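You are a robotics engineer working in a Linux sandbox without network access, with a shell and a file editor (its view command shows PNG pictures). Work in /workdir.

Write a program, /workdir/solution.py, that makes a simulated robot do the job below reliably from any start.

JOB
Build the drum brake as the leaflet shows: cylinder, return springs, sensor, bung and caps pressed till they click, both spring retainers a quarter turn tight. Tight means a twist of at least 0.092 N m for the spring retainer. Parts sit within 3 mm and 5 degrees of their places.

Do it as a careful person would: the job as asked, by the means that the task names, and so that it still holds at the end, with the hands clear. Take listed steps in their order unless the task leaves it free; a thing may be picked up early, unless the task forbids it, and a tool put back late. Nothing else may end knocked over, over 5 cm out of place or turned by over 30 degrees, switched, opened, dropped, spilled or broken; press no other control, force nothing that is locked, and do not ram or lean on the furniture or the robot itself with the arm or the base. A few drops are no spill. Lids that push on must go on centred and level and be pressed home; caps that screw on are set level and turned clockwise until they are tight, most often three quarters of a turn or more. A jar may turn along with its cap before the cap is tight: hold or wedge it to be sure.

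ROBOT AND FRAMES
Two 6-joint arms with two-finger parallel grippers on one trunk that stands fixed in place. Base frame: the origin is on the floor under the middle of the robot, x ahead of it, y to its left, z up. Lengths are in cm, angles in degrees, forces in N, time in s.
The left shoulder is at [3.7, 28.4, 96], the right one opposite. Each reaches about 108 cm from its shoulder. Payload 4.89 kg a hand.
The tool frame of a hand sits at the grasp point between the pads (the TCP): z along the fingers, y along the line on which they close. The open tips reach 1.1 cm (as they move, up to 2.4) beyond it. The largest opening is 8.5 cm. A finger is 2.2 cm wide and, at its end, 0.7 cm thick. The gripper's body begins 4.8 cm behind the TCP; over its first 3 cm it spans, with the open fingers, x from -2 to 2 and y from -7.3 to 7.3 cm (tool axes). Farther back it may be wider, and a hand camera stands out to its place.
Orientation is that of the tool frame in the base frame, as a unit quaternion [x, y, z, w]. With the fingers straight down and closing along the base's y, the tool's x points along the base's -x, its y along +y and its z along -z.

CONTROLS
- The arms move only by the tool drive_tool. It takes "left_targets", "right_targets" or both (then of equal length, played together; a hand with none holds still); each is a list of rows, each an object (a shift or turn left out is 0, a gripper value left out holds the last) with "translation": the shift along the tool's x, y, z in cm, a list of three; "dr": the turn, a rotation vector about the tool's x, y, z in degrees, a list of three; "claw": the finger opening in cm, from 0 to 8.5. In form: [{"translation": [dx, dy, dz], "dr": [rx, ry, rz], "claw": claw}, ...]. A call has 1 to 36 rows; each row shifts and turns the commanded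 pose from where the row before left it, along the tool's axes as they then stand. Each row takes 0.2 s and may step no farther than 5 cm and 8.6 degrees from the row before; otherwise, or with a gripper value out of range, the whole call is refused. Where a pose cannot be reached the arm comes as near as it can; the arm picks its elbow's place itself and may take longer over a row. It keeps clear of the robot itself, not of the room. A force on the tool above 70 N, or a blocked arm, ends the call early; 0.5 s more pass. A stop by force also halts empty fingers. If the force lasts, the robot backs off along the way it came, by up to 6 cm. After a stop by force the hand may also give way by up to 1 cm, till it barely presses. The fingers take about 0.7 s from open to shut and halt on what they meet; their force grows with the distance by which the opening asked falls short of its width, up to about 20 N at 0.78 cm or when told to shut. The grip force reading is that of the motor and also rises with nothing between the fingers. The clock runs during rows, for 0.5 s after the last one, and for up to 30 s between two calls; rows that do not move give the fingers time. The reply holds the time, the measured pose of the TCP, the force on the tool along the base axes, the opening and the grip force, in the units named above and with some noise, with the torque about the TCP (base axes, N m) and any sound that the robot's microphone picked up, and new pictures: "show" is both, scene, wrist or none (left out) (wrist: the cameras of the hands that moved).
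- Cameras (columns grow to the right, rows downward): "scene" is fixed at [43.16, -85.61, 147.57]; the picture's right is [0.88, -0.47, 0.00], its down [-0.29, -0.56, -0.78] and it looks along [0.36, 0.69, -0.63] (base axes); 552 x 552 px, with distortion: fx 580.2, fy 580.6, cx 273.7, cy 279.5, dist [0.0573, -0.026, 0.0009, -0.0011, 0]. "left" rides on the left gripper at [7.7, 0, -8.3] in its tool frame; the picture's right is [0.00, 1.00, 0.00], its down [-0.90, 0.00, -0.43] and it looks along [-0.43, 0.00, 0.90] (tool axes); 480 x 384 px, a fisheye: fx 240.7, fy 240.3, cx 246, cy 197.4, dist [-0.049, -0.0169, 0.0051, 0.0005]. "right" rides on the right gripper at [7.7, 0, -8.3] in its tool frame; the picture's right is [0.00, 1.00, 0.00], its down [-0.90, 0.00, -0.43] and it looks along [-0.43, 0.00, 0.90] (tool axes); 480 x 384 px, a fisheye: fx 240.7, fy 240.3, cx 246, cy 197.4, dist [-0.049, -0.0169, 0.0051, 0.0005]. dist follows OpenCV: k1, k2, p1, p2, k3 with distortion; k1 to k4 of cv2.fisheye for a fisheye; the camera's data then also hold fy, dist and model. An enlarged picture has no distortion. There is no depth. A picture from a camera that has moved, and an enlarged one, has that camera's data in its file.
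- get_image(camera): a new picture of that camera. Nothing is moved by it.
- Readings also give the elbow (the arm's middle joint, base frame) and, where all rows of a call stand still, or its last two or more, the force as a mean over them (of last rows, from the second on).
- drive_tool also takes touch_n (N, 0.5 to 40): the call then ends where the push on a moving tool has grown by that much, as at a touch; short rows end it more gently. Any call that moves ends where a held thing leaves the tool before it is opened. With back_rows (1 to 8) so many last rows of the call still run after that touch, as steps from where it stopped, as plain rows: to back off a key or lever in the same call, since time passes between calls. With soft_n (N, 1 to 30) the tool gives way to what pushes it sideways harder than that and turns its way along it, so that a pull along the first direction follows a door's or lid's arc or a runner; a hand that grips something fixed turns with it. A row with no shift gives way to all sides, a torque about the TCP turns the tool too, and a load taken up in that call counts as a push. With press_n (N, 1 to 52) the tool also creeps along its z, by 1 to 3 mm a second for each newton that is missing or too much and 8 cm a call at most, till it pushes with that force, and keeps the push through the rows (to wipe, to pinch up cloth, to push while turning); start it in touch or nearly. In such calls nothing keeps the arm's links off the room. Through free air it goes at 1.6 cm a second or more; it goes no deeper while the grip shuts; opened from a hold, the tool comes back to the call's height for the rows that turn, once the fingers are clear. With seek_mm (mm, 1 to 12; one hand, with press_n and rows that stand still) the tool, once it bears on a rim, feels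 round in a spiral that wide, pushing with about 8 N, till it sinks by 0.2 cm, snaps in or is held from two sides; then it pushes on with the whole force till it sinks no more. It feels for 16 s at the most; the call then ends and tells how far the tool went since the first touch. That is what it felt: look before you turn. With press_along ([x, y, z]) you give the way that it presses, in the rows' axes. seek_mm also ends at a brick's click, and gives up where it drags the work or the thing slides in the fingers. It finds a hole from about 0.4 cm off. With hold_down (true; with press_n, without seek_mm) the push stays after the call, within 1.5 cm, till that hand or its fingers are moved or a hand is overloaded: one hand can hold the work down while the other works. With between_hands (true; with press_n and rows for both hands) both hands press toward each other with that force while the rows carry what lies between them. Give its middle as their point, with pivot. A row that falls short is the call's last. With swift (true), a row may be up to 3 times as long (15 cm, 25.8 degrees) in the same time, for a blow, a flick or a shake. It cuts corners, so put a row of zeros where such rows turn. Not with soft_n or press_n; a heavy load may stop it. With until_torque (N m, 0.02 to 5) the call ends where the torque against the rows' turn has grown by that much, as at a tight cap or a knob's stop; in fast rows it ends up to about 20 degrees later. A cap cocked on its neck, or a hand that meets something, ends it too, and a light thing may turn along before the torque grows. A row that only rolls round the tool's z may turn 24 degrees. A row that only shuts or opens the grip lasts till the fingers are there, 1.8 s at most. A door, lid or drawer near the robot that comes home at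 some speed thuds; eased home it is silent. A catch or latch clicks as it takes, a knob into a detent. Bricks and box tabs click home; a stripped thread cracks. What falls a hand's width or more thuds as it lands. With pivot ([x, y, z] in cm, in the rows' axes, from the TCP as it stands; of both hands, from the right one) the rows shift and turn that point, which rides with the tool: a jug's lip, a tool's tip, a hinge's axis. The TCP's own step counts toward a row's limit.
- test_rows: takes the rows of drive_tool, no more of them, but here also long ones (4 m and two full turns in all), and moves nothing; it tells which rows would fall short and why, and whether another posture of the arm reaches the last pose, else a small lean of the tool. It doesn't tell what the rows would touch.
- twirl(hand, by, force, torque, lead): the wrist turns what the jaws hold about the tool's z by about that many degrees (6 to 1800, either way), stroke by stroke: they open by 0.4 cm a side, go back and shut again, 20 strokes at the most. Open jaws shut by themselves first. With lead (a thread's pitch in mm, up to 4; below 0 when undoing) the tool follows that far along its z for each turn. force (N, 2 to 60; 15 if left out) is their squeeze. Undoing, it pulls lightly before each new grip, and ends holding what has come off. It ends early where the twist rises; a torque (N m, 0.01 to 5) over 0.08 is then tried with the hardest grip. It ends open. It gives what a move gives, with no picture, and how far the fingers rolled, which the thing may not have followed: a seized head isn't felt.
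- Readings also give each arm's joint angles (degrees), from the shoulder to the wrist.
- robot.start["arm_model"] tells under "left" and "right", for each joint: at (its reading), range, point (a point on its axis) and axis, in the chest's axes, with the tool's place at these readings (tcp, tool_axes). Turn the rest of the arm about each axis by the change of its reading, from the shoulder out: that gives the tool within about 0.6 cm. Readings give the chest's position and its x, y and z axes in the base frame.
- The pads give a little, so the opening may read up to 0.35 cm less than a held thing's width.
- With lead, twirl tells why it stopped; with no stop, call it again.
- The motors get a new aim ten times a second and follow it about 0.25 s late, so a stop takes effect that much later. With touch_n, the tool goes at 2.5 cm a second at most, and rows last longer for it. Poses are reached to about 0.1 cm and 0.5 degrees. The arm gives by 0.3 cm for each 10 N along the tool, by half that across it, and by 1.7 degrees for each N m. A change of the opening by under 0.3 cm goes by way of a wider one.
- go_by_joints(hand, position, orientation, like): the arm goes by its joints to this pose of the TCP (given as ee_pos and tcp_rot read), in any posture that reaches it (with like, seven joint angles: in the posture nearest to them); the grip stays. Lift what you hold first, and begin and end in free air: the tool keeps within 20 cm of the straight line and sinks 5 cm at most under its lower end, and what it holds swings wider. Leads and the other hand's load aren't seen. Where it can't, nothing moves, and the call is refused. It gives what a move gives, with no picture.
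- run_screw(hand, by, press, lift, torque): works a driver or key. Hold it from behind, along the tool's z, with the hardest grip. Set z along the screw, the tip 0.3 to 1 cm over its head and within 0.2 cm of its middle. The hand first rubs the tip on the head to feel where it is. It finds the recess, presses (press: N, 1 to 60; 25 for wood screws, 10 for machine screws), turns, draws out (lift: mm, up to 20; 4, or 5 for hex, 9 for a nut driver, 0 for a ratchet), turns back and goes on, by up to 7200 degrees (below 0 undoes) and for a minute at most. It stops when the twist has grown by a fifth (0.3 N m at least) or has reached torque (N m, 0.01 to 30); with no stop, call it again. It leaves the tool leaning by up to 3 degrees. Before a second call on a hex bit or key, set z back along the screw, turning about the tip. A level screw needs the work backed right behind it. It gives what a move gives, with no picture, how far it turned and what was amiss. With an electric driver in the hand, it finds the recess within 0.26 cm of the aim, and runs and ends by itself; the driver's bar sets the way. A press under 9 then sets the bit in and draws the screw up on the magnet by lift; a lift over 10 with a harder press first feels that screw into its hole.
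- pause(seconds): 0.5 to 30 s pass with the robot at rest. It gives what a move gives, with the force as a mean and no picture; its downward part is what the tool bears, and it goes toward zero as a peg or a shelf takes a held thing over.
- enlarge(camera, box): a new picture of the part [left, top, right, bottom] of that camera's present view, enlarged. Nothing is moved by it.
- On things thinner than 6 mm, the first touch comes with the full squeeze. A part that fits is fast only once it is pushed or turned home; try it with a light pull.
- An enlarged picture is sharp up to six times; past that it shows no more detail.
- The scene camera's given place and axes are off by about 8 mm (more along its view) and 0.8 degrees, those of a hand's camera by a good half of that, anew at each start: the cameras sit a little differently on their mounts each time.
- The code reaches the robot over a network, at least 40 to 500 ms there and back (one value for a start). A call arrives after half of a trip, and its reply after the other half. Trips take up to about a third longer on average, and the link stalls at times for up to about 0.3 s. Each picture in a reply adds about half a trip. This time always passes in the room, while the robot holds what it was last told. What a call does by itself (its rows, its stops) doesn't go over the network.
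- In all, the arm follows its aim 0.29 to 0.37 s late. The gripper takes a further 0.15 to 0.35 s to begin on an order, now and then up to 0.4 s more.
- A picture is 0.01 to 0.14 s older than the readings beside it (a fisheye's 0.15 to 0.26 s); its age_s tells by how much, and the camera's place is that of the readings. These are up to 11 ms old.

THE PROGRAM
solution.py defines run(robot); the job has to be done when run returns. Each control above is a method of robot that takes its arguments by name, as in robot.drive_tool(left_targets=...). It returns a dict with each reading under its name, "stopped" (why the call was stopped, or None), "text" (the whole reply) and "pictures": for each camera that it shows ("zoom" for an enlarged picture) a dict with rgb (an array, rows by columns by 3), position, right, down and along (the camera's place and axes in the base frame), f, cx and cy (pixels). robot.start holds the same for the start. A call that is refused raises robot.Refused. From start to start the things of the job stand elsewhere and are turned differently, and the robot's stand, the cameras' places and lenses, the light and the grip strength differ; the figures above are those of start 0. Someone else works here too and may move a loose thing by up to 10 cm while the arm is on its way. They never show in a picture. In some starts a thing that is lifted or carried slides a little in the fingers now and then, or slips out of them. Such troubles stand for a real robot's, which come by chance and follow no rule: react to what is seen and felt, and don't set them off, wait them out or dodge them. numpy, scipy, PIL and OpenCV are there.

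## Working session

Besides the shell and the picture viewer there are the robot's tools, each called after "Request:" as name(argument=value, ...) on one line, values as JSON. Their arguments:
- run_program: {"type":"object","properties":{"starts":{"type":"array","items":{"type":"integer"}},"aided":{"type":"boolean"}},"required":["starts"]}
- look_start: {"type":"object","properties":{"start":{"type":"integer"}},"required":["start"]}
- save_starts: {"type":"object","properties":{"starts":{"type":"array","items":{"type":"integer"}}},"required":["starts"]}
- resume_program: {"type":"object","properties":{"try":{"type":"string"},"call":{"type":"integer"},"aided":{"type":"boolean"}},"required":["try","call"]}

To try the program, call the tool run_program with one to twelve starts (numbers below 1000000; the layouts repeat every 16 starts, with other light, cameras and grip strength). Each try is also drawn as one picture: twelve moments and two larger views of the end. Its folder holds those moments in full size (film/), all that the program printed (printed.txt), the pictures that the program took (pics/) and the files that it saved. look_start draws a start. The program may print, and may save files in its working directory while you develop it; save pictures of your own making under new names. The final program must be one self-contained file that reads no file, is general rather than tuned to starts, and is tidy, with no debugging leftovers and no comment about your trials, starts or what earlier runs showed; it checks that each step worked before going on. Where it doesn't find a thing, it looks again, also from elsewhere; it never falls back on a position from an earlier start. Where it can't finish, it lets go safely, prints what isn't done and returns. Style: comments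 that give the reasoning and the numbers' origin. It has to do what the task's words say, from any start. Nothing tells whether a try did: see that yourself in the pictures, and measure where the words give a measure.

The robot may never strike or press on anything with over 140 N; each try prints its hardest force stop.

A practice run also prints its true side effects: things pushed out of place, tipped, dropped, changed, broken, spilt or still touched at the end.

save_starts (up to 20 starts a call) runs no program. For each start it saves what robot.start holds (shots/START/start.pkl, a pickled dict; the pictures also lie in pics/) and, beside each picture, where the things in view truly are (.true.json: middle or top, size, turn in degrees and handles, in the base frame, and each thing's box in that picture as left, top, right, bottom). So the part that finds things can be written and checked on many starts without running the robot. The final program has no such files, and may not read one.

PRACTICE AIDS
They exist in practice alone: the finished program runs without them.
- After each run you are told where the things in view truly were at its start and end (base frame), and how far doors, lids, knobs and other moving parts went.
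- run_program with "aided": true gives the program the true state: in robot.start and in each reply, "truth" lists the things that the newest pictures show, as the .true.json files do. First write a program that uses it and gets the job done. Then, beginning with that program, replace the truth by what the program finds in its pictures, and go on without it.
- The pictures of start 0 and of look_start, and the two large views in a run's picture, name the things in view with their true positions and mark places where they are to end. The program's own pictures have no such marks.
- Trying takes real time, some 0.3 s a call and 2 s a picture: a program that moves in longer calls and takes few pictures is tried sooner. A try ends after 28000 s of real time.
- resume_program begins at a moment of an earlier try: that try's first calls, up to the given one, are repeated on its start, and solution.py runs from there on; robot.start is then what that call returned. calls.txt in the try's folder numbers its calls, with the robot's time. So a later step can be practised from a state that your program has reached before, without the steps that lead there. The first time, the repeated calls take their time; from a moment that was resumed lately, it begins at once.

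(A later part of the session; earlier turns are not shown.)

```bash
cd /workdir; cat src/e_arm.py src/f_calibration.py
```

```text
# ---------------------------------------------------------------------------- the arms

class Relief:
    """The height of everything on the bench over a millimetre grid."""

    LOW, SHAPE = np.array([30, -90]), (1100, 1800)

    def __init__(self, heights):
        self.maps = {0: heights}  # by the margin that is kept round things; in hundredths of a cm

    @classmethod
    def level(cls, height):
        return cls(np.full(cls.SHAPE, round(100 * height), np.int16))

    def cells(self, points):
        return tuple(np.clip((points[..., i] - self.LOW[i]) * 10, 0, self.SHAPE[i] - 1).astype(int) for i in (0, 1))

    def plus(self, things):
        heights = self.maps[0].copy()
        for body, pose in things:
            points = pose(body.shell)
            np.maximum.at(heights, self.cells(points), (100 * points[:, 2]).astype(np.int16))
        return Relief(heights)

    def height(self, points, margin=0.1):
        cells = round(10 * margin)
        if cells not in self.maps:
            square = int(0.42 * cells)  # squares and crosses add up to an octagon
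            grown = cv2.dilate(self.maps[0], np.ones((2 * square + 1,) * 2, np.uint8))
            cross = cv2.getStructuringElement(cv2.MORPH_CROSS, (3, 3))
            self.maps[cells] = cv2.dilate(grown, cross, iterations=cells - square)
        return self.maps[cells][self.cells(points)] / 100

    def gap(self, points, margin):
        """How far the points could sink before one comes down within the margin of something."""
        return (points[..., 2] - self.height(points, margin)).min(-1)

    def gaps(self, poses, points, margin):
        """The same for each of a long stack of poses."""
        return np.concatenate([[]] + [self.gap(some(points), margin) for some in poses.batches()])


DOWN = turn(Y, 180)
WIDE_OPEN = 8.5
REACH = 80.6  # upper arm and forearm make 81.7; a stretched arm is unsteady
ROLL = 168    # the last joint turns 175 degrees either way
TILT = 75     # a hand that leans more sideways brings two wrist joints into line


class Arm:
    """One arm with its gripper and camera. Link lengths are those of robot.start['arm_model']."""

    def __init__(self, robot, name):
        self.robot, self.name = robot, name
        self.side = 1 if name == 'left' else -1
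        self.base = np.array([6, 42 * self.side, 96])
        self.home = Pose([58, 42 * self.side, 104], DOWN)
        self.other = self.cast = None
        self.clicked, self.pops = False, []  # whether a catch was heard to take; where the hand was when one let go
        self.part = self.hold = self.width = None  # what the hand holds, its pose in the tool's frame, its width there
        self.read(robot.start)
        self.lens = robot.start['pictures'][name]
        self.mount = self.pose.inv @ Pose(self.lens['position'], frame(self.lens['down'], self.lens['along']))

    def read(self, reply):
        position, rotation, self.force, self.torque, self.opening = (
            np.array(reply[f'{self.name}_{key}'])
            for key in ('ee_pos', 'tcp_rot', 'wrist_force', 'torque', 'gripper_width'))
        self.pose = Pose(position, Rotation.from_quat(rotation).as_matrix())

    def listen(self, reply):
        heard = reply.get('heard', '')
        self.clicked = (self.clicked or 'snap' in heard) and 'pop' not in heard
        self.pops += [self.pose.p] * heard.count('pop')

    @property
    def hand(self):
        return hand_at(round(float(self.opening), 1))

    def wrist(self, p, z):
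        """Where the wrist is, the way of the link that leads to it, and the end of the forearm."""
        wrist = p - 24.2 * z
        out = wrist - self.base
        across = bearing(heading(out) + self.side * np.degrees(np.arcsin(13.4 / np.maximum(norm(out[..., :2]), 14))) + 90)
        link = unit(np.cross(z, across))
        return wrist, link, wrist - 10 * link + 13.4 * self.side * across

    def posture(self, tool):
        """How far the arm stretches and the last joint rolls to bring the tool there."""
        _, link, end = self.wrist(tool.p, tool.z)
        return norm(end - self.base), np.degrees(np.arctan2(dot(tool.R[..., 1], link), -dot(tool.R[..., 0], link)))

    def reaches(self, tool):
        stretch, roll = self.posture(tool)
        return (stretch < REACH) & (stretch > 28) & (abs(roll) < ROLL) & (angle(tool.z, -Z) < TILT)

    def rolled(self, p, z, roll):
        """The tool's pose with the last joint at this angle."""
        link = self.wrist(p, z)[1]
        roll = np.radians(roll)[..., None]
        return Pose(p, frame(np.sin(roll) * link - np.cos(roll) * np.cross(z, link), z))

    def joints(self, tool):
        """The middles of the three wrist joints; their housings stay within 7 cm of them."""
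        wrist, link, end = self.wrist(tool.p, tool.z)
        return np.stack([wrist, wrist - 10 * link, end], -2)

    def strain(self, tool, relief):
        """A cost for working near the arm's limits; infinite beyond them, or with the wrist too close to something."""
        stretch, roll = self.posture(tool)
        possible = self.reaches(tool) & self.reaches(tool.shifted(4 * Z)) & (relief.gap(self.joints(tool), 7) > 8)
        return np.where(possible, 0.2 * np.maximum(stretch - 78, 0) + 0.5 * (roll / ROLL) ** 4, np.inf)

    def room(self, tool, other_tool=None):
        """The distance left to the other arm, both taken as chains of balls."""
        middles = [(0, 0, 0), (0, 0, -7), (8, 0, -10), (0, 0, -16)]
        radii = np.array([4, 7.5, 3.5, 5.5, 7, 7, 7])
        mine, its = (np.concatenate([pose(middles), arm.joints(pose)], -2)
                     for arm, pose in ((self, tool), (self.other, other_tool or self.other.pose)))
        return (norm(mine[..., None, :] - its) - radii[:, None] - radii).min((-1, -2))

    def headroom(self, tool, relief):
        """How far the hand and its load could sink, with a wide berth round everything."""
        points = [self.hand.corners, hand_at(WIDE_OPEN).corners, self.hand.rest]
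        if self.part:
            points.append(self.hold(thinned(self.part.body.skin, 300)))
        return np.minimum(relief.gap(tool(np.vstack(points)), 2), relief.gap(self.joints(tool), 7) - 7)

    def drive(self, poses, claw=None, rest=0, **options):
        """Go through these poses, a row each, and stand still for some more."""
        steps = [a.inv @ b for a, b in zip([self.pose, *poses], poses)]
        rows = [{'translation': s.p.tolist(), 'dr': rotvec(s.R).tolist()} for s in steps] + [{} for _ in range(rest)]
        if claw is not None:
            rows[0]['claw'] = float(claw)
        for calls_left in range(-(-len(rows) // 36), 0, -1):
            count = len(rows) // calls_left
            reply = self.robot.drive_tool(**{f'{self.name}_targets': rows[:count]}, **options)
            rows = rows[count:]
            self.read(reply)
            self.listen(reply)
            self.other.read(reply)
            for arm in (self, self.other):
                if arm.part:
                    arm.part.pose = arm.pose @ arm.hold
                    if arm.opening < 0.15:
                        raise Trouble('it slipped out of the fingers')
            if reply['stopped']:
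                break
        return reply

    def move(self, *goals, pace=4.8, **options):
        """Go straight from goal to goal, by at most pace cm a row."""
        poses = []
        for a, b in zip([self.pose, *goals], goals):
            length, degrees = a.gap(b)
            count = int(max(length / pace, degrees / 8.4)) + 1
            poses += [a.toward(b, (i + 1) / count) for i in range(count)]
        return self.drive(poses, **options)

    def press(self, way, force, rows=3, **options):
        return self.drive([], rest=rows, press_n=force, press_along=(way @ self.pose.R).tolist(), **options)

    def take(self, part, width):
        """Shut the jaws on a part; the pads give, so the opening may read 0.35 cm less than its width."""
        self.drive([], claw=0, rest=2)
        self.part, self.hold, self.width = part, self.pose.inv @ part.pose, width
        if not max(width - 0.45, 0.15) < self.opening < width + 0.4:
            raise Trouble(f'the jaws shut to {self.opening:.1f} cm instead of {width:.1f}')

    def let_go(self, opening):
        self.part = None
        self.drive([], claw=min(opening, WIDE_OPEN), rest=2)

    def settle(self, goal, within=0.06, free=np.zeros(3)):
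        """Correct until the tool is there, except along the free way. The joints move in steps of about 1 mm."""
        for attempt in range(8):
            off = goal.p - self.pose.p
            if norm(off - free * (off @ free)) < within + 0.005 * attempt and self.pose.gap(goal)[1] < 0.5:
                return
            self.move(goal)

    def route(self, goal, relief):
        """Poses that lead to the goal, no higher than needed and without passing the last joint's stop."""
        first, last = self.posture(self.pose)[1], self.posture(goal)[1]
        swivel = np.hypot(last - first, angle(self.pose.z, goal.z)) + 0.7 * norm(goal.p - self.pose.p)
        share = np.linspace(0, 1, int(max(norm(goal.p - self.pose.p) / 3.5, swivel / 7.8)) + 2)[:, None]
        path = self.rolled(self.pose.p + share * (goal.p - self.pose.p),
                           unit(self.pose.z + share * (goal.z - self.pose.z)), first + share[:, 0] * (last - first))
        if self.part:  # a load is carried low, so that it does not fall far if it slips
            path.p[:, 2] = min(self.pose.p[2], goal.p[2])
        needed = ndimage.maximum_filter1d(path.p[:, 2] - self.headroom(path, relief) + 1.5, 3)
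        heights = np.maximum(path.p[:, 2], needed)
        path.p[:, 2] = np.minimum(np.maximum.accumulate(heights), np.maximum.accumulate(heights[::-1])[::-1])
        for _ in range(2):  # up there the arm reaches less far
            beyond = np.maximum(self.posture(path)[0] - REACH, 0)
            path.p -= beyond[:, None] * unit((path.p - self.base) * (1, 1, 0))
        return path

    def hindered(self, goal, relief, other_tool=None):
        """Whether the other arm is in the way to the goal."""
        here, between, there = (self.room(tool, other_tool).min() for tool in (self.pose, self.route(goal, relief), goal))
        return between < min(4, here - 0.5, there - 0.5) or there < 1

    def travel(self, goal, relief, **options):
        if self.hindered(goal, relief):
            if self.other.part:
                raise Trouble("the arms are in each other's way")
            self.other.park(relief)
        reply = self.move(*self.route(goal, relief), goal, pace=2 if self.part else 4.8, **options)
        if reply['stopped'] or self.pose.gap(goal)[0] > 1.5: log(reply['text'], goal.p, goal.R, self.other.pose.R)  # DEBUG
        if reply['stopped'] or self.pose.gap(goal)[0] > 1.5:
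            raise Trouble(f'the {self.name} arm did not arrive: {reply["stopped"] or "it fell short"}')

    def park(self, relief):
        if self.pose.gap(self.home)[0] > 2:
            self.move(*self.route(self.home, relief), self.home)

    def look(self, points):
        """An enlarged picture that just takes in these points; 80 px is the least box that adds detail."""
        eye = self.pose @ self.mount
        pixels = View(self.lens, eye).project(points)
        size = np.array(self.lens['rgb'].shape[1::-1])
        half = np.clip(np.ptp(pixels, axis=0).max(), 80, 330) / 2
        middle = np.clip((pixels.min(0) + pixels.max(0)) / 2, half, size - half)
        reply = self.robot.enlarge(camera=self.name, box=np.r_[middle - half, middle + half].tolist())
        self.listen(reply)
        view = View(reply['pictures']['zoom'], eye)
        view.tool, view.cast = self.pose, self.cast
        view.screens = [(arm.hand.body, arm.pose) for arm in (self, self.other)]
        return view

    def aimed(self, target, distance, sight, spin, off):
        """Tool poses whose camera sees the target along this line, so many degrees toward the fingers."""
        inward = frame(bearing(spin), sight) @ turn(Y, off)
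        return Pose(target - distance * sight - inward @ self.mount.p, inward)


def sight_line(azimuth, elevation):
    dip = np.radians(elevation)[..., None]
    return np.cos(dip) * bearing(azimuth) - np.sin(dip) * Z


def ball(middle, radius):
    return middle + radius * unit(lattice(*[(-1, 0, 1)] * 3))


# ---------------------------------------------------------------------------- calibration

WORK_HEIGHT = 77  # about that of a plate on a bench; it only aims the first look


def find_hub(view, near, span):
    """Where, on the level of this point and within the span of it, the view shows the bright hub and its washers."""
    scale, half = 10, 4
    pattern = np.zeros((2 * half * scale + 1,) * 2, np.float32)
    for x, y, radius in [(0, 0, 1.2), *lattice((-1.7, 1.7), (-1.7, 1.7), [0.53])]:
        cv2.circle(pattern, (round((half + x) * scale), round((half + y) * scale)), round(radius * scale), 1, -1)
    steps = np.arange(-(span + half) * scale, (span + half) * scale + 1) / scale
    points = near + lattice(steps, steps, [0]).reshape(len(steps), -1, 3)
    grey = np.log(view.sample(view.rgb, points).mean(2, dtype=np.float32) + 30)
    likeness = cv2.matchTemplate(grey, pattern, cv2.TM_CCOEFF_NORMED)
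    likeness *= view.shows(points)[half * scale:-half * scale, half * scale:-half * scale]
    i, j = np.unravel_index(likeness.argmax(), likeness.shape)
    return points[i + half * scale, j + half * scale] if likeness.max() > 0.45 else None


def nudged(pose, by):
    return pose @ Pose(by[:3], from_rotvec(by[3:]))


def calibrate(arms, brake, fits, height=None):
    """The cameras' poses on their hands and the plate's pose that agree with fits of the plate in views from both."""
    def poses(x):
        rise = x[14] if height is None else height - brake.p[2]
        return ({arm: nudged(arm.mount, own) for arm, own in zip(arms, x[:12].reshape(2, 6))},
                nudged(brake, np.r_[x[12:14], rise, 0, 0, x[15]]))

    def misfits(x):
        mounts, plate = poses(x)
        return np.concatenate([0.05 * x[:12]] + [fit.misfit(view.eye @ (view.tool @ mounts[arm]).inv @ plate)
                                                 for arm, view, fit in fits])

    return poses(least_squares(misfits, np.zeros(16), loss='soft_l1', f_scale=0.2).x)


def sight_plate(arms):
    """The plate's pose, roughly: looked for from well above the bench, straight ahead and then to either side."""
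    sky = Relief.level(WORK_HEIGHT + 15)
    for arm in arms:
        arm.park(sky)
    for aside, arm in itertools.product((0, 20), arms):
        middle = np.array([82, aside * arm.side, WORK_HEIGHT])
        arm.travel(Pose(middle + (-12, 10 * arm.side, 31), turn(Y, 170)), sky, rest=2)
        hub = find_hub(arm.look(middle + lattice((-13, 13), (-18, 18), [0])), middle, 16)
        if hub is not None:
            return Pose(hub, turn(Z, -90))
    raise Trouble('the backing plate was not found')


def locate_plate(arms):
    """The plate's pose. It also serves as the target by which the cameras are calibrated, to a tenth of their given error."""
    brake, fits = sight_plate(arms), []
    sky = Relief.level(brake.p[2] + 6)
    for arm in arms:
        # distance, azimuth, elevation, spin and off: from all round, and in all parts of the picture
        for distance, azimuth, elevation, spin, off in (
                (30, -20, 60, -20, 5), (23, -20, 50, -20, 40), (30, -70, 50, -70, 15), (21, -80, 60, -90, 30),
                (30, 0, 72, 60, 0), (23, 35, 50, 35, 35), (19, 10, 70, 40, -10)):
            sight = sight_line(azimuth * arm.side, elevation)
            arm.travel(arm.aimed(brake.p, distance, sight, 90 + spin * arm.side, off), sky, rest=2)
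            view = arm.look(ball(brake.p, 12.8 if distance > 25 else 7))
            hub = find_hub(view, brake.p, 4)
            if hub is not None:
                fit = Fit(PLATE, Pose(hub, brake.R), [view], (0.9, 0.4, 0.15, 0.08), most=900)
                fits += [(arm, view, fit)] * int(fit.score > 0.4)
        if sum(seer is arm for seer, _, _ in fits) < 5:
            raise Trouble('the backing plate was not seen well enough')
    brake = calibrate(arms, brake, fits)[1]
    # Views from above can hardly tell a higher plate from a longer hand; a touch on the hub can.
    on_hub = Pose(brake.p + (HUB_TOP + tip_reach(0)) * Z, DOWN)
    arm = min(arms, key=lambda one: one.posture(on_hub)[0])
    arm.travel(on_hub.shifted(Z), sky, claw=0)
    if not arm.move(on_hub.shifted(-Z), pace=0.1, touch_n=2.5)['stopped']:
        raise Trouble('the hub was not felt where it was seen')
    arm.press(-Z, 4, rows=5)
    mounts, brake = calibrate(arms, brake, fits, arm.pose.p[2] - HUB_TOP - tip_reach(0))
    arm.move(on_hub.shifted(10 * Z))
    for arm in arms:
        arm.mount = mounts[arm]
    return brake
```

```bash
cd /workdir; cat src/g_search.py src/h_bench.py
```

```text
# ---------------------------------------------------------------------------- searching pictures

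class Chart:
    """The edges of a steep view, mapped on to a level and sorted by their direction, for sliding sketches over."""

    SCALE, WAYS = 12, 8  # cells to a cm, directions

    def __init__(self, view, middle, half, known=(), blank=lambda points, eye: np.zeros(points.shape[:2], bool)):
        """known are the things whose edges count for little, blank tells the points where nothing is sought."""
        self.view, self.middle, self.half = view, middle, 5 * int(half / 5 + 1)  # so that every stride fits
        self.spreads = {}
        steps = np.arange(2 * self.half * self.SCALE) / self.SCALE - self.half
        pixels = 1 / (self.SCALE * view.pixel_size(middle))
        smooth = cv2.GaussianBlur(view.rgb, (0, 0), 0.35 * pixels)
        strips = (middle + lattice(some, steps, [0]).reshape(len(some), -1, 3) for some in np.array_split(steps, 10))
        rgb, shown, blanked = map(np.vstack, zip(*[
            (view.sample(smooth, points), view.shows(points, 3 + 2 * pixels), blank(points, view.eye.p)) for points in strips]))
        field = edge_field(rgb, shown, blur=0.8)
        size, way = norm(field), heading(field)
        clear = (shown & ~blanked) * size ** 2 / (1 + size ** 2)
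        self.layers = np.array([np.uint8(255 * clear * np.maximum(np.cos(np.radians(way - 360 * k / self.WAYS)), 0) ** 1.5)
                                for k in range(self.WAYS)])
        taken = np.zeros_like(self.layers)
        for body, pose in known:
            place, direction, _ = body.visible_edges(pose.inv(view.eye.p), len(body.edges))
            ways, cells = self.locate(pose(place), direction @ pose.R.T)
            inside = ((cells >= 0) & (cells < len(steps))).all(1)
            for k in (-1, 0, 1):
                taken[(ways[inside] + k) % self.WAYS, *cells[inside].T] = 1
        for layer, marks in zip(self.layers, taken):
            layer[cv2.dilate(marks, np.ones((5, 5), np.uint8)) > 0] = 70

    def locate(self, points, directions):
        """The layers and cells in which these bits of edge appear."""
        eye = self.view.eye.p
        here, there = (eye + (p - eye) * (self.middle[2] - eye[2]) / (p - eye)[..., 2:]
                       for p in (points, points + 0.01 * directions))
        ways = np.round(-2 * heading(there - here) * self.WAYS / 360).astype(int) % self.WAYS
        return ways, np.round(((here - self.middle)[..., :2] + self.half) * self.SCALE).astype(int)

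    def spread(self, stride):
        """The layers widened to bridge the stride, and dealt out so that each stride is one step in memory."""
        if stride not in self.spreads:
            near, far = (cv2.getStructuringElement(cv2.MORPH_ELLIPSE, (n, n)) for n in (stride - 1 | 1, stride + 1 | 1))
            wide = np.array([cv2.addWeighted(cv2.dilate(a, near), 0.4, cv2.dilate(a, far), 0.6, 0) for a in self.layers])
            size = wide.shape[1] // stride
            self.spreads[stride] = wide.reshape(self.WAYS, size, stride, size, stride).transpose(0, 2, 4, 1, 3).copy()
        return self.spreads[stride]

    def clearness(self, points, directions):
        ways, cells = self.locate(points, directions)
        whole, phase = np.divmod(np.clip(cells, 0, self.layers.shape[1] - 1).T, 3)
        return self.spread(3)[ways.T, *phase, *whole].T / 255

    def guesses(self, kind, span):
        """(likeness, pose) of the best matches within the span, in x and y, of the middle; the poses hang on the level."""
        body = kind.body
        stride = int(np.clip(1.6 + body.radius / 3, 2, 5))
        for rest in kind.rests:
            upright = kind.round and abs(rest[2, 2]) > 0.99
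            count = 1 if upright else int(np.clip(np.pi * body.radius * self.SCALE / stride * 1.3, 24, 120))
            turns = np.array([turn(Z, 360 * i / count) @ rest for i in range(count)])
            # a tall thing looks different in each corner of the picture, a flat one much the same
            blocks = np.ceil(np.multiply(span, np.ptp(body.skin @ rest[2]) / (7 * stride))).astype(int)
            half = np.divide(span, blocks)
            for at in lattice(*[(2 * np.arange(n) + 1 - n) * h for n, h in zip(blocks, half)], [0]):
                for likeness, pose in self.slide(body, turns, self.middle + at, half, stride):
                    yield likeness - kind.oddness(pose), pose

    def slide(self, body, turns, middle, half, stride):
        poses = Pose(middle - turns @ body.centre, turns)
        sights = np.round(6 * unit(self.view.eye.p - middle) @ turns).astype(int)
        place, direction = np.array([body.sketch(tuple(sight)) for sight in sights]).swapaxes(0, 1)
        ways, cells = self.locate(poses(place), direction @ turns.swapaxes(1, 2))
        steps = np.ceil(half * self.SCALE / stride).astype(int)
        whole, phase = np.divmod(cells - steps * stride, stride)
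        windows = np.lib.stride_tricks.sliding_window_view(self.spread(stride), 2 * steps + 1, (3, 4))
        sums = np.array([windows[w, *p.T, *c.T].sum(0, np.uint16) for w, p, c in zip(ways, phase, whole)])
        best = sums.max(0) / (255 * ways.shape[1])
        for i, j in np.argwhere((best > 0.45) & (best == ndimage.maximum_filter(best, 9))):
            yield best[i, j], poses[sums[:, i, j].argmax()].shifted(np.r_[((i, j) - steps) * stride / self.SCALE, 0])


def find_leaflet(charts, brake):
    """The stand's pose: first the line of its lower edge, then where along it the two sides are."""
    def likeness(poses, lines):
        points = np.vstack([stations(a, b, 0.7) for a, b in lines])
        directions = np.vstack([stations(a, b, 0.7) * 0 + unit(b - a) for a, b in lines])
        return np.concatenate([np.max([chart.clearness(some(points), directions @ some.R.swapaxes(1, 2))
                                       for chart in charts], 0).mean(1) for some in poses.batches()])

    grid = lattice([0], np.arange(13, 34, 0.15), [BENCH], np.arange(-20, 20, 0.5))
    poses = Pose(brake(grid[:, :3]), brake.R @ frame(bearing(grid[:, 3] + 90), Z))
    poses = poses[np.argsort(-likeness(poses, [(-12 * X, 12 * X)]))[:60]]
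    poses = stacked([pose @ Pose(x * X) for pose in poses for x in np.arange(-16, 16, 0.2)])
    ends = -LEAFLET_HALF * X, LEAFLET_HALF * X
    scores = likeness(poses, [ends] + [(end, end + 10 * way) for end in ends for way in (Y, LEAFLET_SLOPE @ Y)])
    return poses[scores.argmax()] if scores.max() > 0.3 else None


# ---------------------------------------------------------------------------- what lies where

SURE = 0.52  # true parts score 0.55 to 0.9
LOOSE, RESTING = (1, 1, 0.5, 12, 12, 30), (1, 1, 0.005, 0.05, 0.05, 30)  # how far a fit may move a part
SCORE = operator.attrgetter('score')


class Part:
    def __init__(self, kind, pose, score):
        self.kind, self.body, self.pose, self.score = kind, kind.body, pose, score
        self.seated = False

    @property
    def middle(self):
        return self.pose(self.body.centre)

    def covers(self, body, pose, eye):
        """Whether, seen from the eye, most of that body lies within this loose part's outline."""
        if self.seated or norm(pose(body.centre) - self.middle) > self.body.radius + 3:
            return False
        points, eye = (self.pose.inv @ pose)(body.core[:40]), self.pose.inv(eye)
        rays = points[:, None] + np.arange(-3, 3, 0.2)[:, None] * unit(eye - points)[:, None]
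        return (self.body.distance(rays, 0.2).min(1) < 0.1).mean() > 0.5


class Bench:
    """All that is known about the things on the bench."""

    def __init__(self, brake, leaflet):
        self.brake, self.leaflet, self.parts = brake, leaflet, []
        self.level = brake.p[2] + BENCH
        self.fixed = [(PLATE, brake), (TRAYS, brake)]
        self.floor = Relief.level(self.level).plus([(TRAYS, brake), (LEAFLET, leaflet)])
        self.ground = self.floor.plus([(PLATE, brake)])
        # for travelling: a loose part that has not been found yet may lie anywhere
        self.skyline = Relief.level(self.level + 5).plus([(LEAFLET, leaflet), (BRAKE_TOP, brake)])
        self.relief = self.ground

    def update(self, add=None, remove=None):
        self.parts = [part for part in [*self.parts, add] if part not in (None, remove)]
        self.relief = self.ground.plus(self.things())
        if add and (add.pose(add.body.skin)[:, 2] > self.skyline.height(add.pose(add.body.skin), 0) + 0.5).any():
            self.skyline = self.skyline.plus([(add.body, add.pose)])

    def things(self):
        return [(part.body, part.pose) for part in self.parts]

    def loose(self, kind):
        return [part for part in self.parts if part.kind is kind and not part.seated]

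    def off_limits(self, points, eye):
        """Which points are beyond the bench's edges, or behind the leaflet as seen from the eye."""
        x, y, _ = np.moveaxis(self.brake.inv(points), -1, 0)
        out = (y < BENCH_FRONT - 5) | (abs(x) > BENCH_HALF + 3)
        local, eye = self.leaflet.inv(points), self.leaflet.inv(eye)
        normal = LEAFLET_SLOPE @ Z
        on_face = eye + (local - eye) * (eye @ normal / ((eye - local) @ normal))[..., None]
        for spot in (local, on_face):
            out |= (abs(spot[..., 0]) < LEAFLET_HALF + 1) & (spot[..., 1] > -0.8)
        return out

    def lowered(self, kind, pose, eye, relief):
        """The pose moved along the line of sight until the part lies level on what is under it; and leaning, if it may."""
        body = kind.body
        sight = pose(body.centre) - eye
        if (norm((pose(body.core[:100]) - self.brake.p)[:, :2]) < PLATE_RADIUS).mean() < 0.85:
            relief = self.floor  # it may reach in under the plate
        for _ in range(2):
            support = np.median(relief.height(pose(body.core[:200]), 0))
            pose = pose.shifted(sight * (support - pose(body.skin)[:, 2].min()) / sight[2])
        points, balance = pose(body.core[:400]), pose(kind.balance)
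        if body.radius < 3 or np.ptp(relief.height(points, 0)) < 0.3:
            return [pose]
        # the lowest that its weight can get, by a lift and two small tilts, with no point under the ground
        lift, *slope = linprog(X, -np.c_[np.ones(len(points)), (points - balance)[:, :2]], points[:, 2] - relief.height(points, 0),
                               bounds=[(None, None), (-0.4, 0.4), (-0.4, 0.4)]).x
        if kind.bar:
            slope = pose.R[:2, 0] * (pose.R[:2, 0] @ slope)
        return [pose, pose.turned(swing(Z, Z - np.r_[slope, 0]), balance).shifted(sight * lift / sight[2])]

    def judged(self, kind, pose, views, cap=1.0, give=LOOSE, reaches=(0.6, 0.3, 0.15)):
        """The part fitted to the views, scored by its edges, its colour, and by whether it neither floats nor sinks in."""
        body = kind.body
        things = self.fixed + [(part.body, part.pose) for part in self.parts
                               if norm(part.middle - pose(body.centre)) < part.body.radius + body.radius + 5]
        fit = Fit(body, pose, views, reaches, things, (pose, np.eye(3), give), most=int(90 + 20 * body.radius))
        points = fit.pose(thinned(body.skin, 500))
        gap = min(points[:, 2].min() - self.level, *(other.distance(at.inv(points)).min() for other, at in things))
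        overlap = sum((other.distance(at.inv(fit.pose(body.core[:200])), 0.0) < -0.05).mean() for other, at in things)
        tint = max(view.tint_match(kind, fit.pose) for view in views)
        score = ((0.7 * fit.score + 0.3 * fit.weakest) * (0.6 + 0.4 * tint) * min(1, 0.5 + fit.seen)
                 - 0.3 * max(abs(gap) - 0.15, 0) - overlap)
        return Part(kind, fit.pose, min(score - kind.oddness(fit.pose), cap))

    def polished(self, part, views):
        """The best fit that can be got to from this one."""
        for _ in range(3):
            part, *rivals = (self.judged(part.kind, pose, views, reaches=(0.5, 0.25, 0.12))
                             for pose in variants(part.kind, part.pose))
            best = max(rivals, key=SCORE)
            if best.score < part.score + 0.02:
                break
            part = best
        part = self.judged(part.kind, part.pose, views, reaches=(0.15, 0.08))
        if part.kind.round:  # so simple a shape may fit by chance, but then it leaves other edges unexplained
            part.score += 0.3 * (np.mean([view.explained(part.kind, part.pose) for view in views]) - 0.8)
        else:
            part.score += part.kind.oddness(part.pose)
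        return part

    def identify(self, kinds, views, middles, span, tries=20):
        """What may be parts of these kinds, besides the known ones, within the span of the views' middles."""
        guesses = {kind: [] for kind in kinds}
        half = max(span) + 1.3 * max(kind.body.radius for kind in kinds) + 1
        for view, middle in zip(views, middles):
            chart = Chart(view, middle, half, self.fixed + self.things(), self.off_limits)
            for kind in kinds:
                matches = list(chart.guesses(kind, span))
                if matches:
                    tint = view.tint_match(kind, stacked([pose for _, pose in matches]))
                    guesses[kind] += [(score * (0.6 + 0.4 * t), pose, view) for (score, pose), t in zip(matches, tint)]
        relief, found = self.ground.plus([(part.body, part.pose) for part in self.parts if part.seated]), []
        for kind in kinds:
            tried = []
            for likeness, pose, view in sorted(guesses[kind], key=lambda guess: -guess[0]):
                if len(tried) < tries and not any(part.covers(kind.body, pose, view.eye.p) for part in self.parts):
                    poses = self.lowered(kind, pose, view.eye.p, relief)
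                    if not any(kind.alike(poses[0], other, 0.7, 25) for other in tried):
                        tried.append(poses[0])
                        middle = poses[0](kind.body.centre)
                        near = sorted((v for v in set(views) if v is view or v.shows(middle, 15)), key=lambda v: norm(v.eye.p - middle))
                        found += [self.judged(kind, pose, near[:3], likeness + 0.05, give) for pose in poses for give in (LOOSE, RESTING)]
        return found
```

```bash
cd /workdir; cat src/i_plans.py src/j_eyes.py
```

```text
# ---------------------------------------------------------------------------- choosing grasps

SLACK = 0.5   # the least by which the jaws open wider than the part
AWAY = 12     # from so far back a hand goes straight along its fingers to get close to the other
CHANGE = 5.0  # the cost of setting a part down or handing it over; a hand that leans by 35 degrees costs 1


def leaning(tools):
    """The cost of a leaning hand; it may not lean so far that one finger has to get under the part."""
    tilt = angle(tools.z, -Z)
    return np.where((tilt < 62) & (abs(tools.R[..., 2, 1]) < 0.6), (tilt / 35) ** 2, np.inf)


def effort(tools, widths, relief, care):
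    """What it costs to have the opened hand at each of these poses; infinite where it does not fit.

    care is the cost of each millimetre by which the fingers come closer than two to something.
    """
    lean = leaning(tools)
    cost = np.full(len(lean), np.inf)
    for width in np.unique(widths):
        hand = hand_at(round(width + SLACK, 1))
        fit = np.flatnonzero((widths == width) & np.isfinite(lean))
        for points, around, under in ((hand.corners, 0, 0), (hand.rest, 0.9, 0.5), (hand.fingers, 0, 0)):
            fit = fit[relief.gaps(tools[fit], points, around) > under]
        cost[fit] = lean[fit]
        for around, under, more in ((0.5, 0.1, 0.7), (0.2, 0.1, care), (0.1, 0.05, care)):
            fit = fit[relief.gaps(tools[fit], hand.fingers, around) < under]
            cost[fit] += more
    return cost


def grasps_on(kind, grip):
    """Tool poses that put the pads on a grip's line, and their costs: a long bite near the balance holds best."""
    length, along, tip = norm(grip.b - grip.a), unit(grip.b - grip.a), tip_reach(grip.width)
    if length > 2.5:
        choices = np.linspace(0, 1, int(length / 0.8) | 1), [0], (0.25, 0.38, 0.6, 1.0)
    else:
        choices = [0.5], np.linspace(-1.12, 1.12, 9) if kind not in SHOES else [0], (-0.2, 0.05, 0.25, 0.4, 0.6, 0.95)
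    share, aside, depth, pitch = lattice(*choices, np.radians(np.arange(0, 360, 15))).T[..., None]
    R = frame(grip.closing, np.cos(pitch) * along + np.sin(pitch) * np.cross(grip.closing, along))
    middle = grip.a + share * length * along
    tools = Pose(middle - aside * R[..., 0] - (tip - depth) * R[..., 2], R)
    line = tools.inv(stations(grip.a, grip.b, 0.05))
    inside = np.minimum(PAD_HALF - abs(line[..., 0]), tip - line[..., 2])
    cover, bite = 0.05 * (inside > 0.05).sum(1), inside.max(1)
    good = np.flatnonzero((cover > min(0.4 * length, 1.3)) & (bite > 0.22) & ((length <= 2.5) | (abs(tools.z @ along) < 0.75)))
    skin = kind.body.skin
    wider = skin[abs((skin - grip.a) @ grip.closing) > grip.width / 2 + 0.05]
    points = tools[good].inv(np.vstack([thinned(skin, 40), thinned(wider, 500)]))
    hands = [hand_at(round(grip.width + more, 1)).whole for more in (0.3, SLACK + 0.3)]
    good = good[np.all([hand.distance(points, 0.1).min(1) > 0.06 for hand in hands], 0)]
    lever = norm(np.cross(middle[good] - kind.balance, grip.closing)) + abs(aside[good, 0])
    return tools[good], grip.cost + 0.8 / np.minimum(cover[good], 2) + 0.4 / np.minimum(bite[good], 0.8) + 0.35 * lever


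def all_ways(kind, pose, tools):
    """These grasps on a part at this pose, for every turn of it that looks the same."""
    return stacked([pose @ same @ tools for same in kind.turns])


def tip_height(tools, opening):
    x, y, z = abs(tools.R[..., 2, :]).T
    return tools.p[..., 2] - PAD_HALF * x - (opening / 2 + 0.7) * y - tip_reach(opening) * z


class Grasps:
    """Ways to hold a kind of part: tool poses in its frame, with their widths and costs.

    taking and leaving are the costs, by rest, turn and grasp, of taking the part from the bare
    bench and of leaving it there. It may be let go a few mm up, where a finger is in the way.
    """

    def __init__(self, kind, tools, widths, costs):
        self.tools, self.widths, self.costs = stacked(tools), np.hstack(widths), np.hstack(costs)
        self.taking, self.leaving = np.zeros((2, len(kind.rests), len(kind.turns), len(self.costs)), np.float32)
        for (i, rest), (j, same) in itertools.product(enumerate(kind.rests), enumerate(kind.turns)):
            poses = kind.lying(rest) @ same @ self.tools
            fall = np.maximum(0.1 - tip_height(poses, self.widths + SLACK), 0)
            self.taking[i, j] = np.where(fall == 0, leaning(poses), np.inf)
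            self.leaving[i, j] = np.where(fall < 0.8, leaning(poses) + 3 * fall, np.inf)


@functools.lru_cache(maxsize=1)
def all_grasps(kind):
    flips = [Pose()] if kind.round else [Pose(), Pose(R=turn(Z, 180))]
    return Grasps(kind, *zip(*[(tools @ flip, np.full(len(costs), grip.width), costs)
                               for grip in kind.grips for tools, costs in [grasps_on(kind, grip)] for flip in flips]))


def side_by_side(givers, takers):
    """Which pairs of grasps on one part are likely to leave each other room, at the fingertips and at the palms."""
    tips, palms = (cdist(givers.advanced(length).p, takers.advanced(length).p) for length in (2.4, -6))
    return (abs(givers.z @ takers.z.T + 0.3) < 0.5) & (tips > 3.2) & (palms > 12.6)


class Plan:
    """What it costs to bring a part from any grasp to its seat, with changes of grasp on the way if need be."""

    def __init__(self, kind, seat, arms, bench):
        self.kind, self.seat, self.arms, self.bench = kind, seat, arms, bench
        self.grasps = grasps = all_grasps(kind)
        seating, taking, leaving = self.seating(grasps)[1].min(1), grasps.taking.min(1), grasps.leaving.min(1)
        self.value = grasps.costs + seating  # by arm and grasp
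        for _ in range(3):
            self.onward = CHANGE + (taking + self.value.min(0)).min(1)  # by rest
            by_bench = (leaving + self.onward[:, None]).min(0)
            by_hand = [self.handing(value) for value in self.value[::-1]]
            self.value = grasps.costs + np.minimum(np.minimum(seating, by_bench), by_hand)

    def handing(self, value):
        """For each grasp, the cost of going on by the other hand, whose grasps have this value."""
        tools = self.grasps.tools
        takers = cheapest(value)[0]
        takers = takers[np.unique(np.c_[3 * tools.z, tools.advanced(2).p / 1.5][takers].round(), axis=0, return_index=True)[1]]
        cost = np.full(len(value), np.inf)
        for some in np.array_split(takers, 1 + len(takers) // 30):
            cost = np.minimum(cost, np.where(side_by_side(tools, tools[some]), value[some], np.inf).min(1, initial=np.inf))
        return CHANGE + cost

    def efforts(self, tools, widths, care=CHANGE):
        """By arm and pose."""
        cost = effort(tools, np.resize(widths, len(tools.p)), self.bench.relief, care)
        fit = np.isfinite(cost)
        costs = np.tile(cost, (2, 1))
        for arm, own in zip(self.arms, costs):
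            own[fit] += arm.strain(tools[fit], self.bench.relief)
        return costs

    def seating(self, grasps, care=CHANGE):
        """The tool's poses at the seat, and their costs by arm, turn and grasp."""
        goals = all_ways(self.kind, self.seat, grasps.tools)
        costs = 1.5 * self.efforts(goals, grasps.widths, care).reshape(2, len(self.kind.turns), -1)
        if self.kind is RETAINER:  # the last joint does the twisting
            costs[..., (angle(grasps.tools.z, -Z) > 8) | (norm(grasps.tools.p[:, :2]) > 0.5)] = np.inf
        if self.kind is PISTON:  # wrist and camera keep to their side, as the other hand steadies the cylinder
            crowding = self.seat.inv(goals([(-5.5, 0, -8.3), (10, 0, -8.3)]))[..., 2].min(1) < -1.5 + care / 5
            costs[:, crowding.reshape(costs.shape[1:])] = costs[int(self.seat.z @ Y > 0)] = np.inf
        return goals, costs

    def pick_ups(self, pose):
        """(arm, tool pose, width, the part's pose once gripped) for a part that lies so, the best first.

        A long part that lies crosswise at the end of the reach is taken askew; the jaws turn it as they shut.
        """
        square, widths = all_ways(self.kind, pose, self.grasps.tools), self.grasps.widths
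        for askew in (0, 20, -20, 40, -40, 55, -55):
            tools = Pose(square.advanced(2).p, turn(Z, askew) @ square.R).advanced(-2)
            costs = self.efforts(tools, widths) + np.tile(self.value, len(self.kind.turns))
            for arm, i in itertools.islice(zip(*cheapest(costs)), 400):
                gripped = tools[i] @ square[i].inv @ pose
                if not askew or self.bench.relief.gap(gripped(self.kind.body.skin), 0.2) > -0.2:
                    yield self.arms[arm], tools[i], widths[i % len(widths)], gripped

    def pushes(self):
        """(arm, tool pose) with the shut fingertips on top of the seated part, the best first."""
        azimuth, elevation, spin = lattice(range(0, 360, 30), (89, 75, 62), range(0, 360, 30)).T
        axes = frame(bearing(spin), sight_line(azimuth, elevation))
        tools = Pose(self.seat(self.kind.body.high * Z) - tip_reach(0) * axes[..., 2], axes)
        return ((self.arms[arm], tools[i]) for arm, i in zip(*cheapest(self.efforts(tools.shifted(0.6 * Z), 0))))

    def next_step(self, arm, width):
        """What is best done with the part as this arm holds it now: the tool's pose at the seat, a rest, or None to hand it over."""
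        held, own = Grasps(self.kind, [arm.hold.inv], [width], [0]), self.arms.index(arm)
        goals, seating = self.seating(held, care=0.4)
        seating = seating[own, :, 0]
        leaving = held.leaving[..., 0] + self.onward[:, None]
        handing = CHANGE + np.where(side_by_side(held.tools, self.grasps.tools)[0], self.value[1 - own], np.inf)
        best = min(seating.min(), leaving.min(), handing.min())
        if np.isinf(best):
            raise Trouble('it lies badly in the fingers')
        if best == seating.min():
            return 'seat', goals[seating.argmin()]
        if best == handing.min():
            return 'hand over', first(self.meetings(arm, handing), 'the other hand cannot take it')
        rest, same = np.unravel_index(leaving.argmin(), leaving.shape)
        return 'set down', first(self.spots(arm, width, rest, self.kind.turns[same]), 'there is no room to set it down')

    def spots(self, arm, width, rest, same):
        """Tool poses that leave the part at a free place on the bench, from where it can be taken in a better way."""
        bench, grasps, lying = self.bench, self.grasps, self.kind.lying(self.kind.rests[rest])
        tool = lying @ same @ arm.hold.inv
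        tool = tool.shifted(max(0.16 - tip_height(tool, width + SLACK), 0) * Z)
        costs = self.value[:, None] + grasps.taking[rest]
        taker, again, grasp = np.unravel_index(costs.argmin(), costs.shape)
        x, y, z, yaw = lattice(np.arange(-56, 57, 2), np.arange(BENCH_FRONT + 5, 14, 2), [BENCH], np.arange(0, 360, 30)).T
        places = Pose(bench.brake(np.c_[x, y, z]), frame(bearing(yaw), Z))
        footprint = lying(thinned(self.kind.body.skin, 60))
        free = np.flatnonzero(bench.relief.gaps(places, footprint, 1.5) > -0.1)
        places, y = places[free], y[free]
        edge = (places(footprint)[..., 0] - bench.brake.p[0] - BENCH_FRONT).min(1)
        costs = (self.efforts(places @ tool, width)[self.arms.index(arm)]
                 + self.efforts(places @ (lying @ self.kind.turns[again] @ grasps.tools[grasp]), grasps.widths[grasp])[taker]
                 + norm(places.p - bench.brake.p) / 30 + (bench.relief.gaps(places, footprint, 3.5) < -0.1)
                 + np.where(edge > 2, 8 / np.maximum(edge, 2), np.inf))
        return (places[i] @ tool for i in cheapest(costs)[0])

    def meetings(self, giver, costs):
        """(giver's pose, taker's grasp, width) for a hand-over, with both hands leaning alike toward each other."""
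        taker, held, skyline = giver.other, giver.hold.inv, self.bench.skyline
        for i in cheapest(costs)[0][:300]:
            grasp, width = self.grasps.tools[i], self.grasps.widths[i]
            hand, relative = hand_at(round(width + 1.6, 1)), giver.hold @ grasp
            points = np.vstack([relative.advanced(-back)(np.vstack([hand.fingers, hand.rest])) for back in (0, 2)])
            if giver.hand.whole.distance(points).min() < 0.3:
                continue
            x, y, z, yaw, lean = lattice(range(-20, 21, 10), (-10, -4), (12, 16, 20), range(-40, 41, 20), (-20, 0, 20)).T
            across = bearing(yaw + 90 * giver.side)
            axes = frame(across, np.tan(np.radians(lean))[:, None] * np.cross(across, Z) - Z)
            givers = Pose(self.bench.brake(np.c_[x, y, z]), axes @ frame(grasp.z - held.z, grasp.z + held.z).T @ held.R)
            takers = givers @ relative
            ease = giver.strain(givers, skyline) + taker.strain(takers, skyline) + z / 8 + abs(lean) / 20 + abs(x) / 100
            for j in cheapest(ease)[0][:100]:
                if (min(giver.headroom(givers[j], skyline), taker.headroom(takers[j], skyline)) > 1.5
                        and giver.room(givers[j]) > 5 and taker.room(takers[j].advanced(-AWAY), givers[j]) > 2
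                        and not giver.hindered(givers[j], skyline)
                        and not taker.hindered(takers[j].advanced(-AWAY), skyline, givers[j])):
                    yield givers[j], grasp, width


# ---------------------------------------------------------------------------- looking

SIGHTS = sight_line(*lattice(range(0, 360, 20), (25, 38, 50, 62, 75)).T)
SWEEP_SPAN = 14.5, 13


class Eyes:
    """Finds the parts with the hands' cameras: a sweep over the bench gives leads, close looks settle them."""

    def __init__(self, arms):
        self.arms = arms
        brake = locate_plate(arms)
        views, middles = self.sweep(brake, 0, Relief.level(brake.p[2] + 6))
        for arm, own in zip(arms, np.split(np.array(views), 2)):
            arm.cast = np.median([chroma(view.rgb[::9, ::9]) for view in own], (0, 1, 2))
            for view in own:
                view.cast = arm.cast
        beyond = [Chart(view, at, 24) for view, at in zip(views, middles) if norm(at - brake(25 * Y)) < 35]
        leaflet = find_leaflet(beyond, brake)
        if leaflet is None:
            raise Trouble("the leaflet's stand, which the hands have to keep clear of, was not found")
        self.bench = Bench(brake, leaflet)
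        self.swept = views, middles

    def sweep(self, brake, slant, relief):
        """Views that cover the bench with a good overlap, and their middles."""
        views, middles = [], []
        for arm in self.arms:
            arm.other.park(relief)
            for ahead, aside in ((-9, 13), (19, 13), (19, 32), (19, 51), (-9, 51), (-9, 32)):
                middles.append(brake((-aside * arm.side, ahead, BENCH + 1.3)))
                views.append(overview(arm, middles[-1], slant, relief))
        return views, middles

    def viewpoints(self, part, radius, earlier):
        """(arm, tool pose) with a free view of the part from another side than before, the best first."""
        middle, bench = part.middle, self.bench
        rays = part.pose(thinned(part.body.skin, 40))[:, None] - SIGHTS[:, None, None] * np.arange(0.5, 25, 0.5)[:, None]
        poor = (6 * (bench.relief.gap(rays, 0) < -0.1).mean(1) + abs(angle(SIGHTS, -Z) - 36) / 15
                + 3 * part.kind.bar * abs(SIGHTS @ part.pose.R[:, 0]))
        for view in earlier:
            poor += np.maximum(60 - angle(SIGHTS, middle - view.eye.p), 0) / 8
        sight, spin = lattice(range(len(SIGHTS)), range(0, 360, 30)).T
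        choices, costs = [], []
        for arm, distance, off in itertools.product(self.arms, max(17, 2.3 * radius) * np.array([1, 1.3, 1.7]), (-10, 5, 21)):
            if abs(off - 5) + np.degrees(np.arcsin(radius / distance)) < 27:  # else the fingers are in the picture
                tools = arm.aimed(middle, distance, SIGHTS[sight], spin, off)
                way = (norm(tools.p - arm.pose.p) / 30 + angle(tools.z, arm.pose.z) / 80 + (angle(tools.z, -Z) / 55) ** 4
                       + abs(arm.posture(tools)[1] - arm.posture(arm.pose)[1]) / 120)
                choices.append((arm, tools))
                costs.append(poor[sight] + distance / 7 + way + arm.strain(tools, bench.skyline))
        for i, j in zip(*cheapest(np.array(costs))):
            arm, tools = choices[i]
            if arm.headroom(tools[j], bench.skyline) > 1.5:
                yield arm, tools[j]

    def views_of(self, part, around):
        """Two views of where this part is thought to be, and of so many cm around it."""
        views, radius = [], part.body.radius + around
        while len(views) < 2:
            arm, tool = first(self.viewpoints(part, radius, views), 'there is no place from which to see it')
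            if norm((arm.other.pose.p - part.middle)[:2]) < radius + 18:
                arm.other.park(self.bench.skyline)
            arm.travel(tool, self.bench.skyline, rest=2)
            views.append(arm.look(outline(part.body, part.pose, around)))
        return views

    def follow(self, lead):
        """The part that a close look shows at a lead, if any. The small round ones are easily taken for each other."""
        bench, views = self.bench, self.views_of(lead, 1.8)
        kinds = [kind for kind in KINDS if kind is lead.kind or kind.round and lead.kind.round]
        rivals = bench.identify(kinds, views, [lead.middle] * 2, (1.5, 1.5), tries=6)
        rivals.append(bench.judged(lead.kind, lead.pose, views))
        top = max(part.score for part in rivals)
        best = {part.kind: part for part in sorted(rivals, key=SCORE) if part.kind is lead.kind or part.score > top - 0.15}
        return max((bench.polished(part, views) for part in best.values()), key=SCORE)

    def searches(self, kind, last):
        """Lists of leads: where it was last, round about there, and from ever new sweeps over the whole bench."""
        bench = self.bench
        if last:
            last.pose = last.pose.shifted(-max(bench.relief.gap(last.pose(last.body.skin), 0) - 0.2, 0) * Z)
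            yield [last]
            arm = min(self.arms, key=lambda one: norm(one.base - last.middle))
            arm.other.park(bench.skyline)
            # it may have fallen on the bench, on the plate or on the parts there
            middles = [np.r_[last.middle[:2], bench.level + height] for height in (1.3, 4, 6.5)]
            views = [overview(arm, middles[0], slant, bench.skyline) for slant in (7 * Y, -7 * Y)]
            yield bench.identify([kind], views * 3, np.repeat(middles, 2, 0), (13, 13))
        else:
            yield bench.identify([kind], *self.swept, SWEEP_SPAN)
        for slant in (-10 * X, 9 * Y, -9 * Y):
            self.swept = self.sweep(bench.brake, slant, bench.skyline)
            yield bench.identify([kind], *self.swept, SWEEP_SPAN, tries=30)

    def find(self, kind, last=None):
        """Find a loose part of this kind that is not yet known; last is where it was lost sight of."""
        bench, tried, seen = self.bench, [], []
        for searched, leads in enumerate(self.searches(kind, last), -bool(last)):
            for lead in sorted(leads, key=SCORE, reverse=True):
                if (lead is last or lead.score > 0.25) and not (
                        any(norm(lead.middle - other.middle) < 1.2 for other in tried)
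                        or any(part.covers(lead.body, lead.pose, lead.middle + 40 * Z) for part in bench.parts)):
                    part = self.follow(lead)
                    tried += [lead] * (lead is not last)
                    seen += [part] * (part.kind is kind)
                    if part.score > SURE:
                        bench.update(add=part)
                        if part.kind is kind:
                            return part
            # The longer nothing better turns up, the likelier it is that a doubtful find was right.
            part = max(seen, key=SCORE, default=None)
            if part and part.score > SURE - 0.04 * searched:
                bench.update(add=part)
                return part
        raise Trouble('it was not found')

    def take_stock(self):
        """Find all parts, the large ones first, so that the hands can keep clear of them."""
        for kind in sorted(KINDS, key=lambda one: -one.body.radius):
            with contextlib.suppress(Trouble):  # a hidden part is looked for again when its turn comes
                while len(self.bench.loose(kind)) < len(kind.seats):
                    self.find(kind)


def overview(arm, middle, slant, relief):
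    """A view of 35 cm of the bench from 41 cm up; the hand leans a little, to reach farther."""
    lean = turn(Y, -15) @ frame(-arm.side * X, -Z) @ turn(Y, 8)
    up = 41 * Z + slant
    lean = swing(Z, up) @ lean
    tool = Pose(middle + up - lean @ arm.mount.p, lean)
    while arm.posture(tool)[0] > REACH - 1:
        tool = tool.shifted(-unit((tool.p - arm.base) * (1, 1, 0)))
    arm.travel(tool, relief, claw=WIDE_OPEN, rest=2)
    return arm.look(middle + lattice((-17.5, 17.5), (-17.5, 17.5), [0]))


def outline(body, pose, around):
    """Points that span a body and so many cm around it."""
    return ball(pose(thinned(body.skin, 200))[:, None], around).reshape(-1, 3)
```

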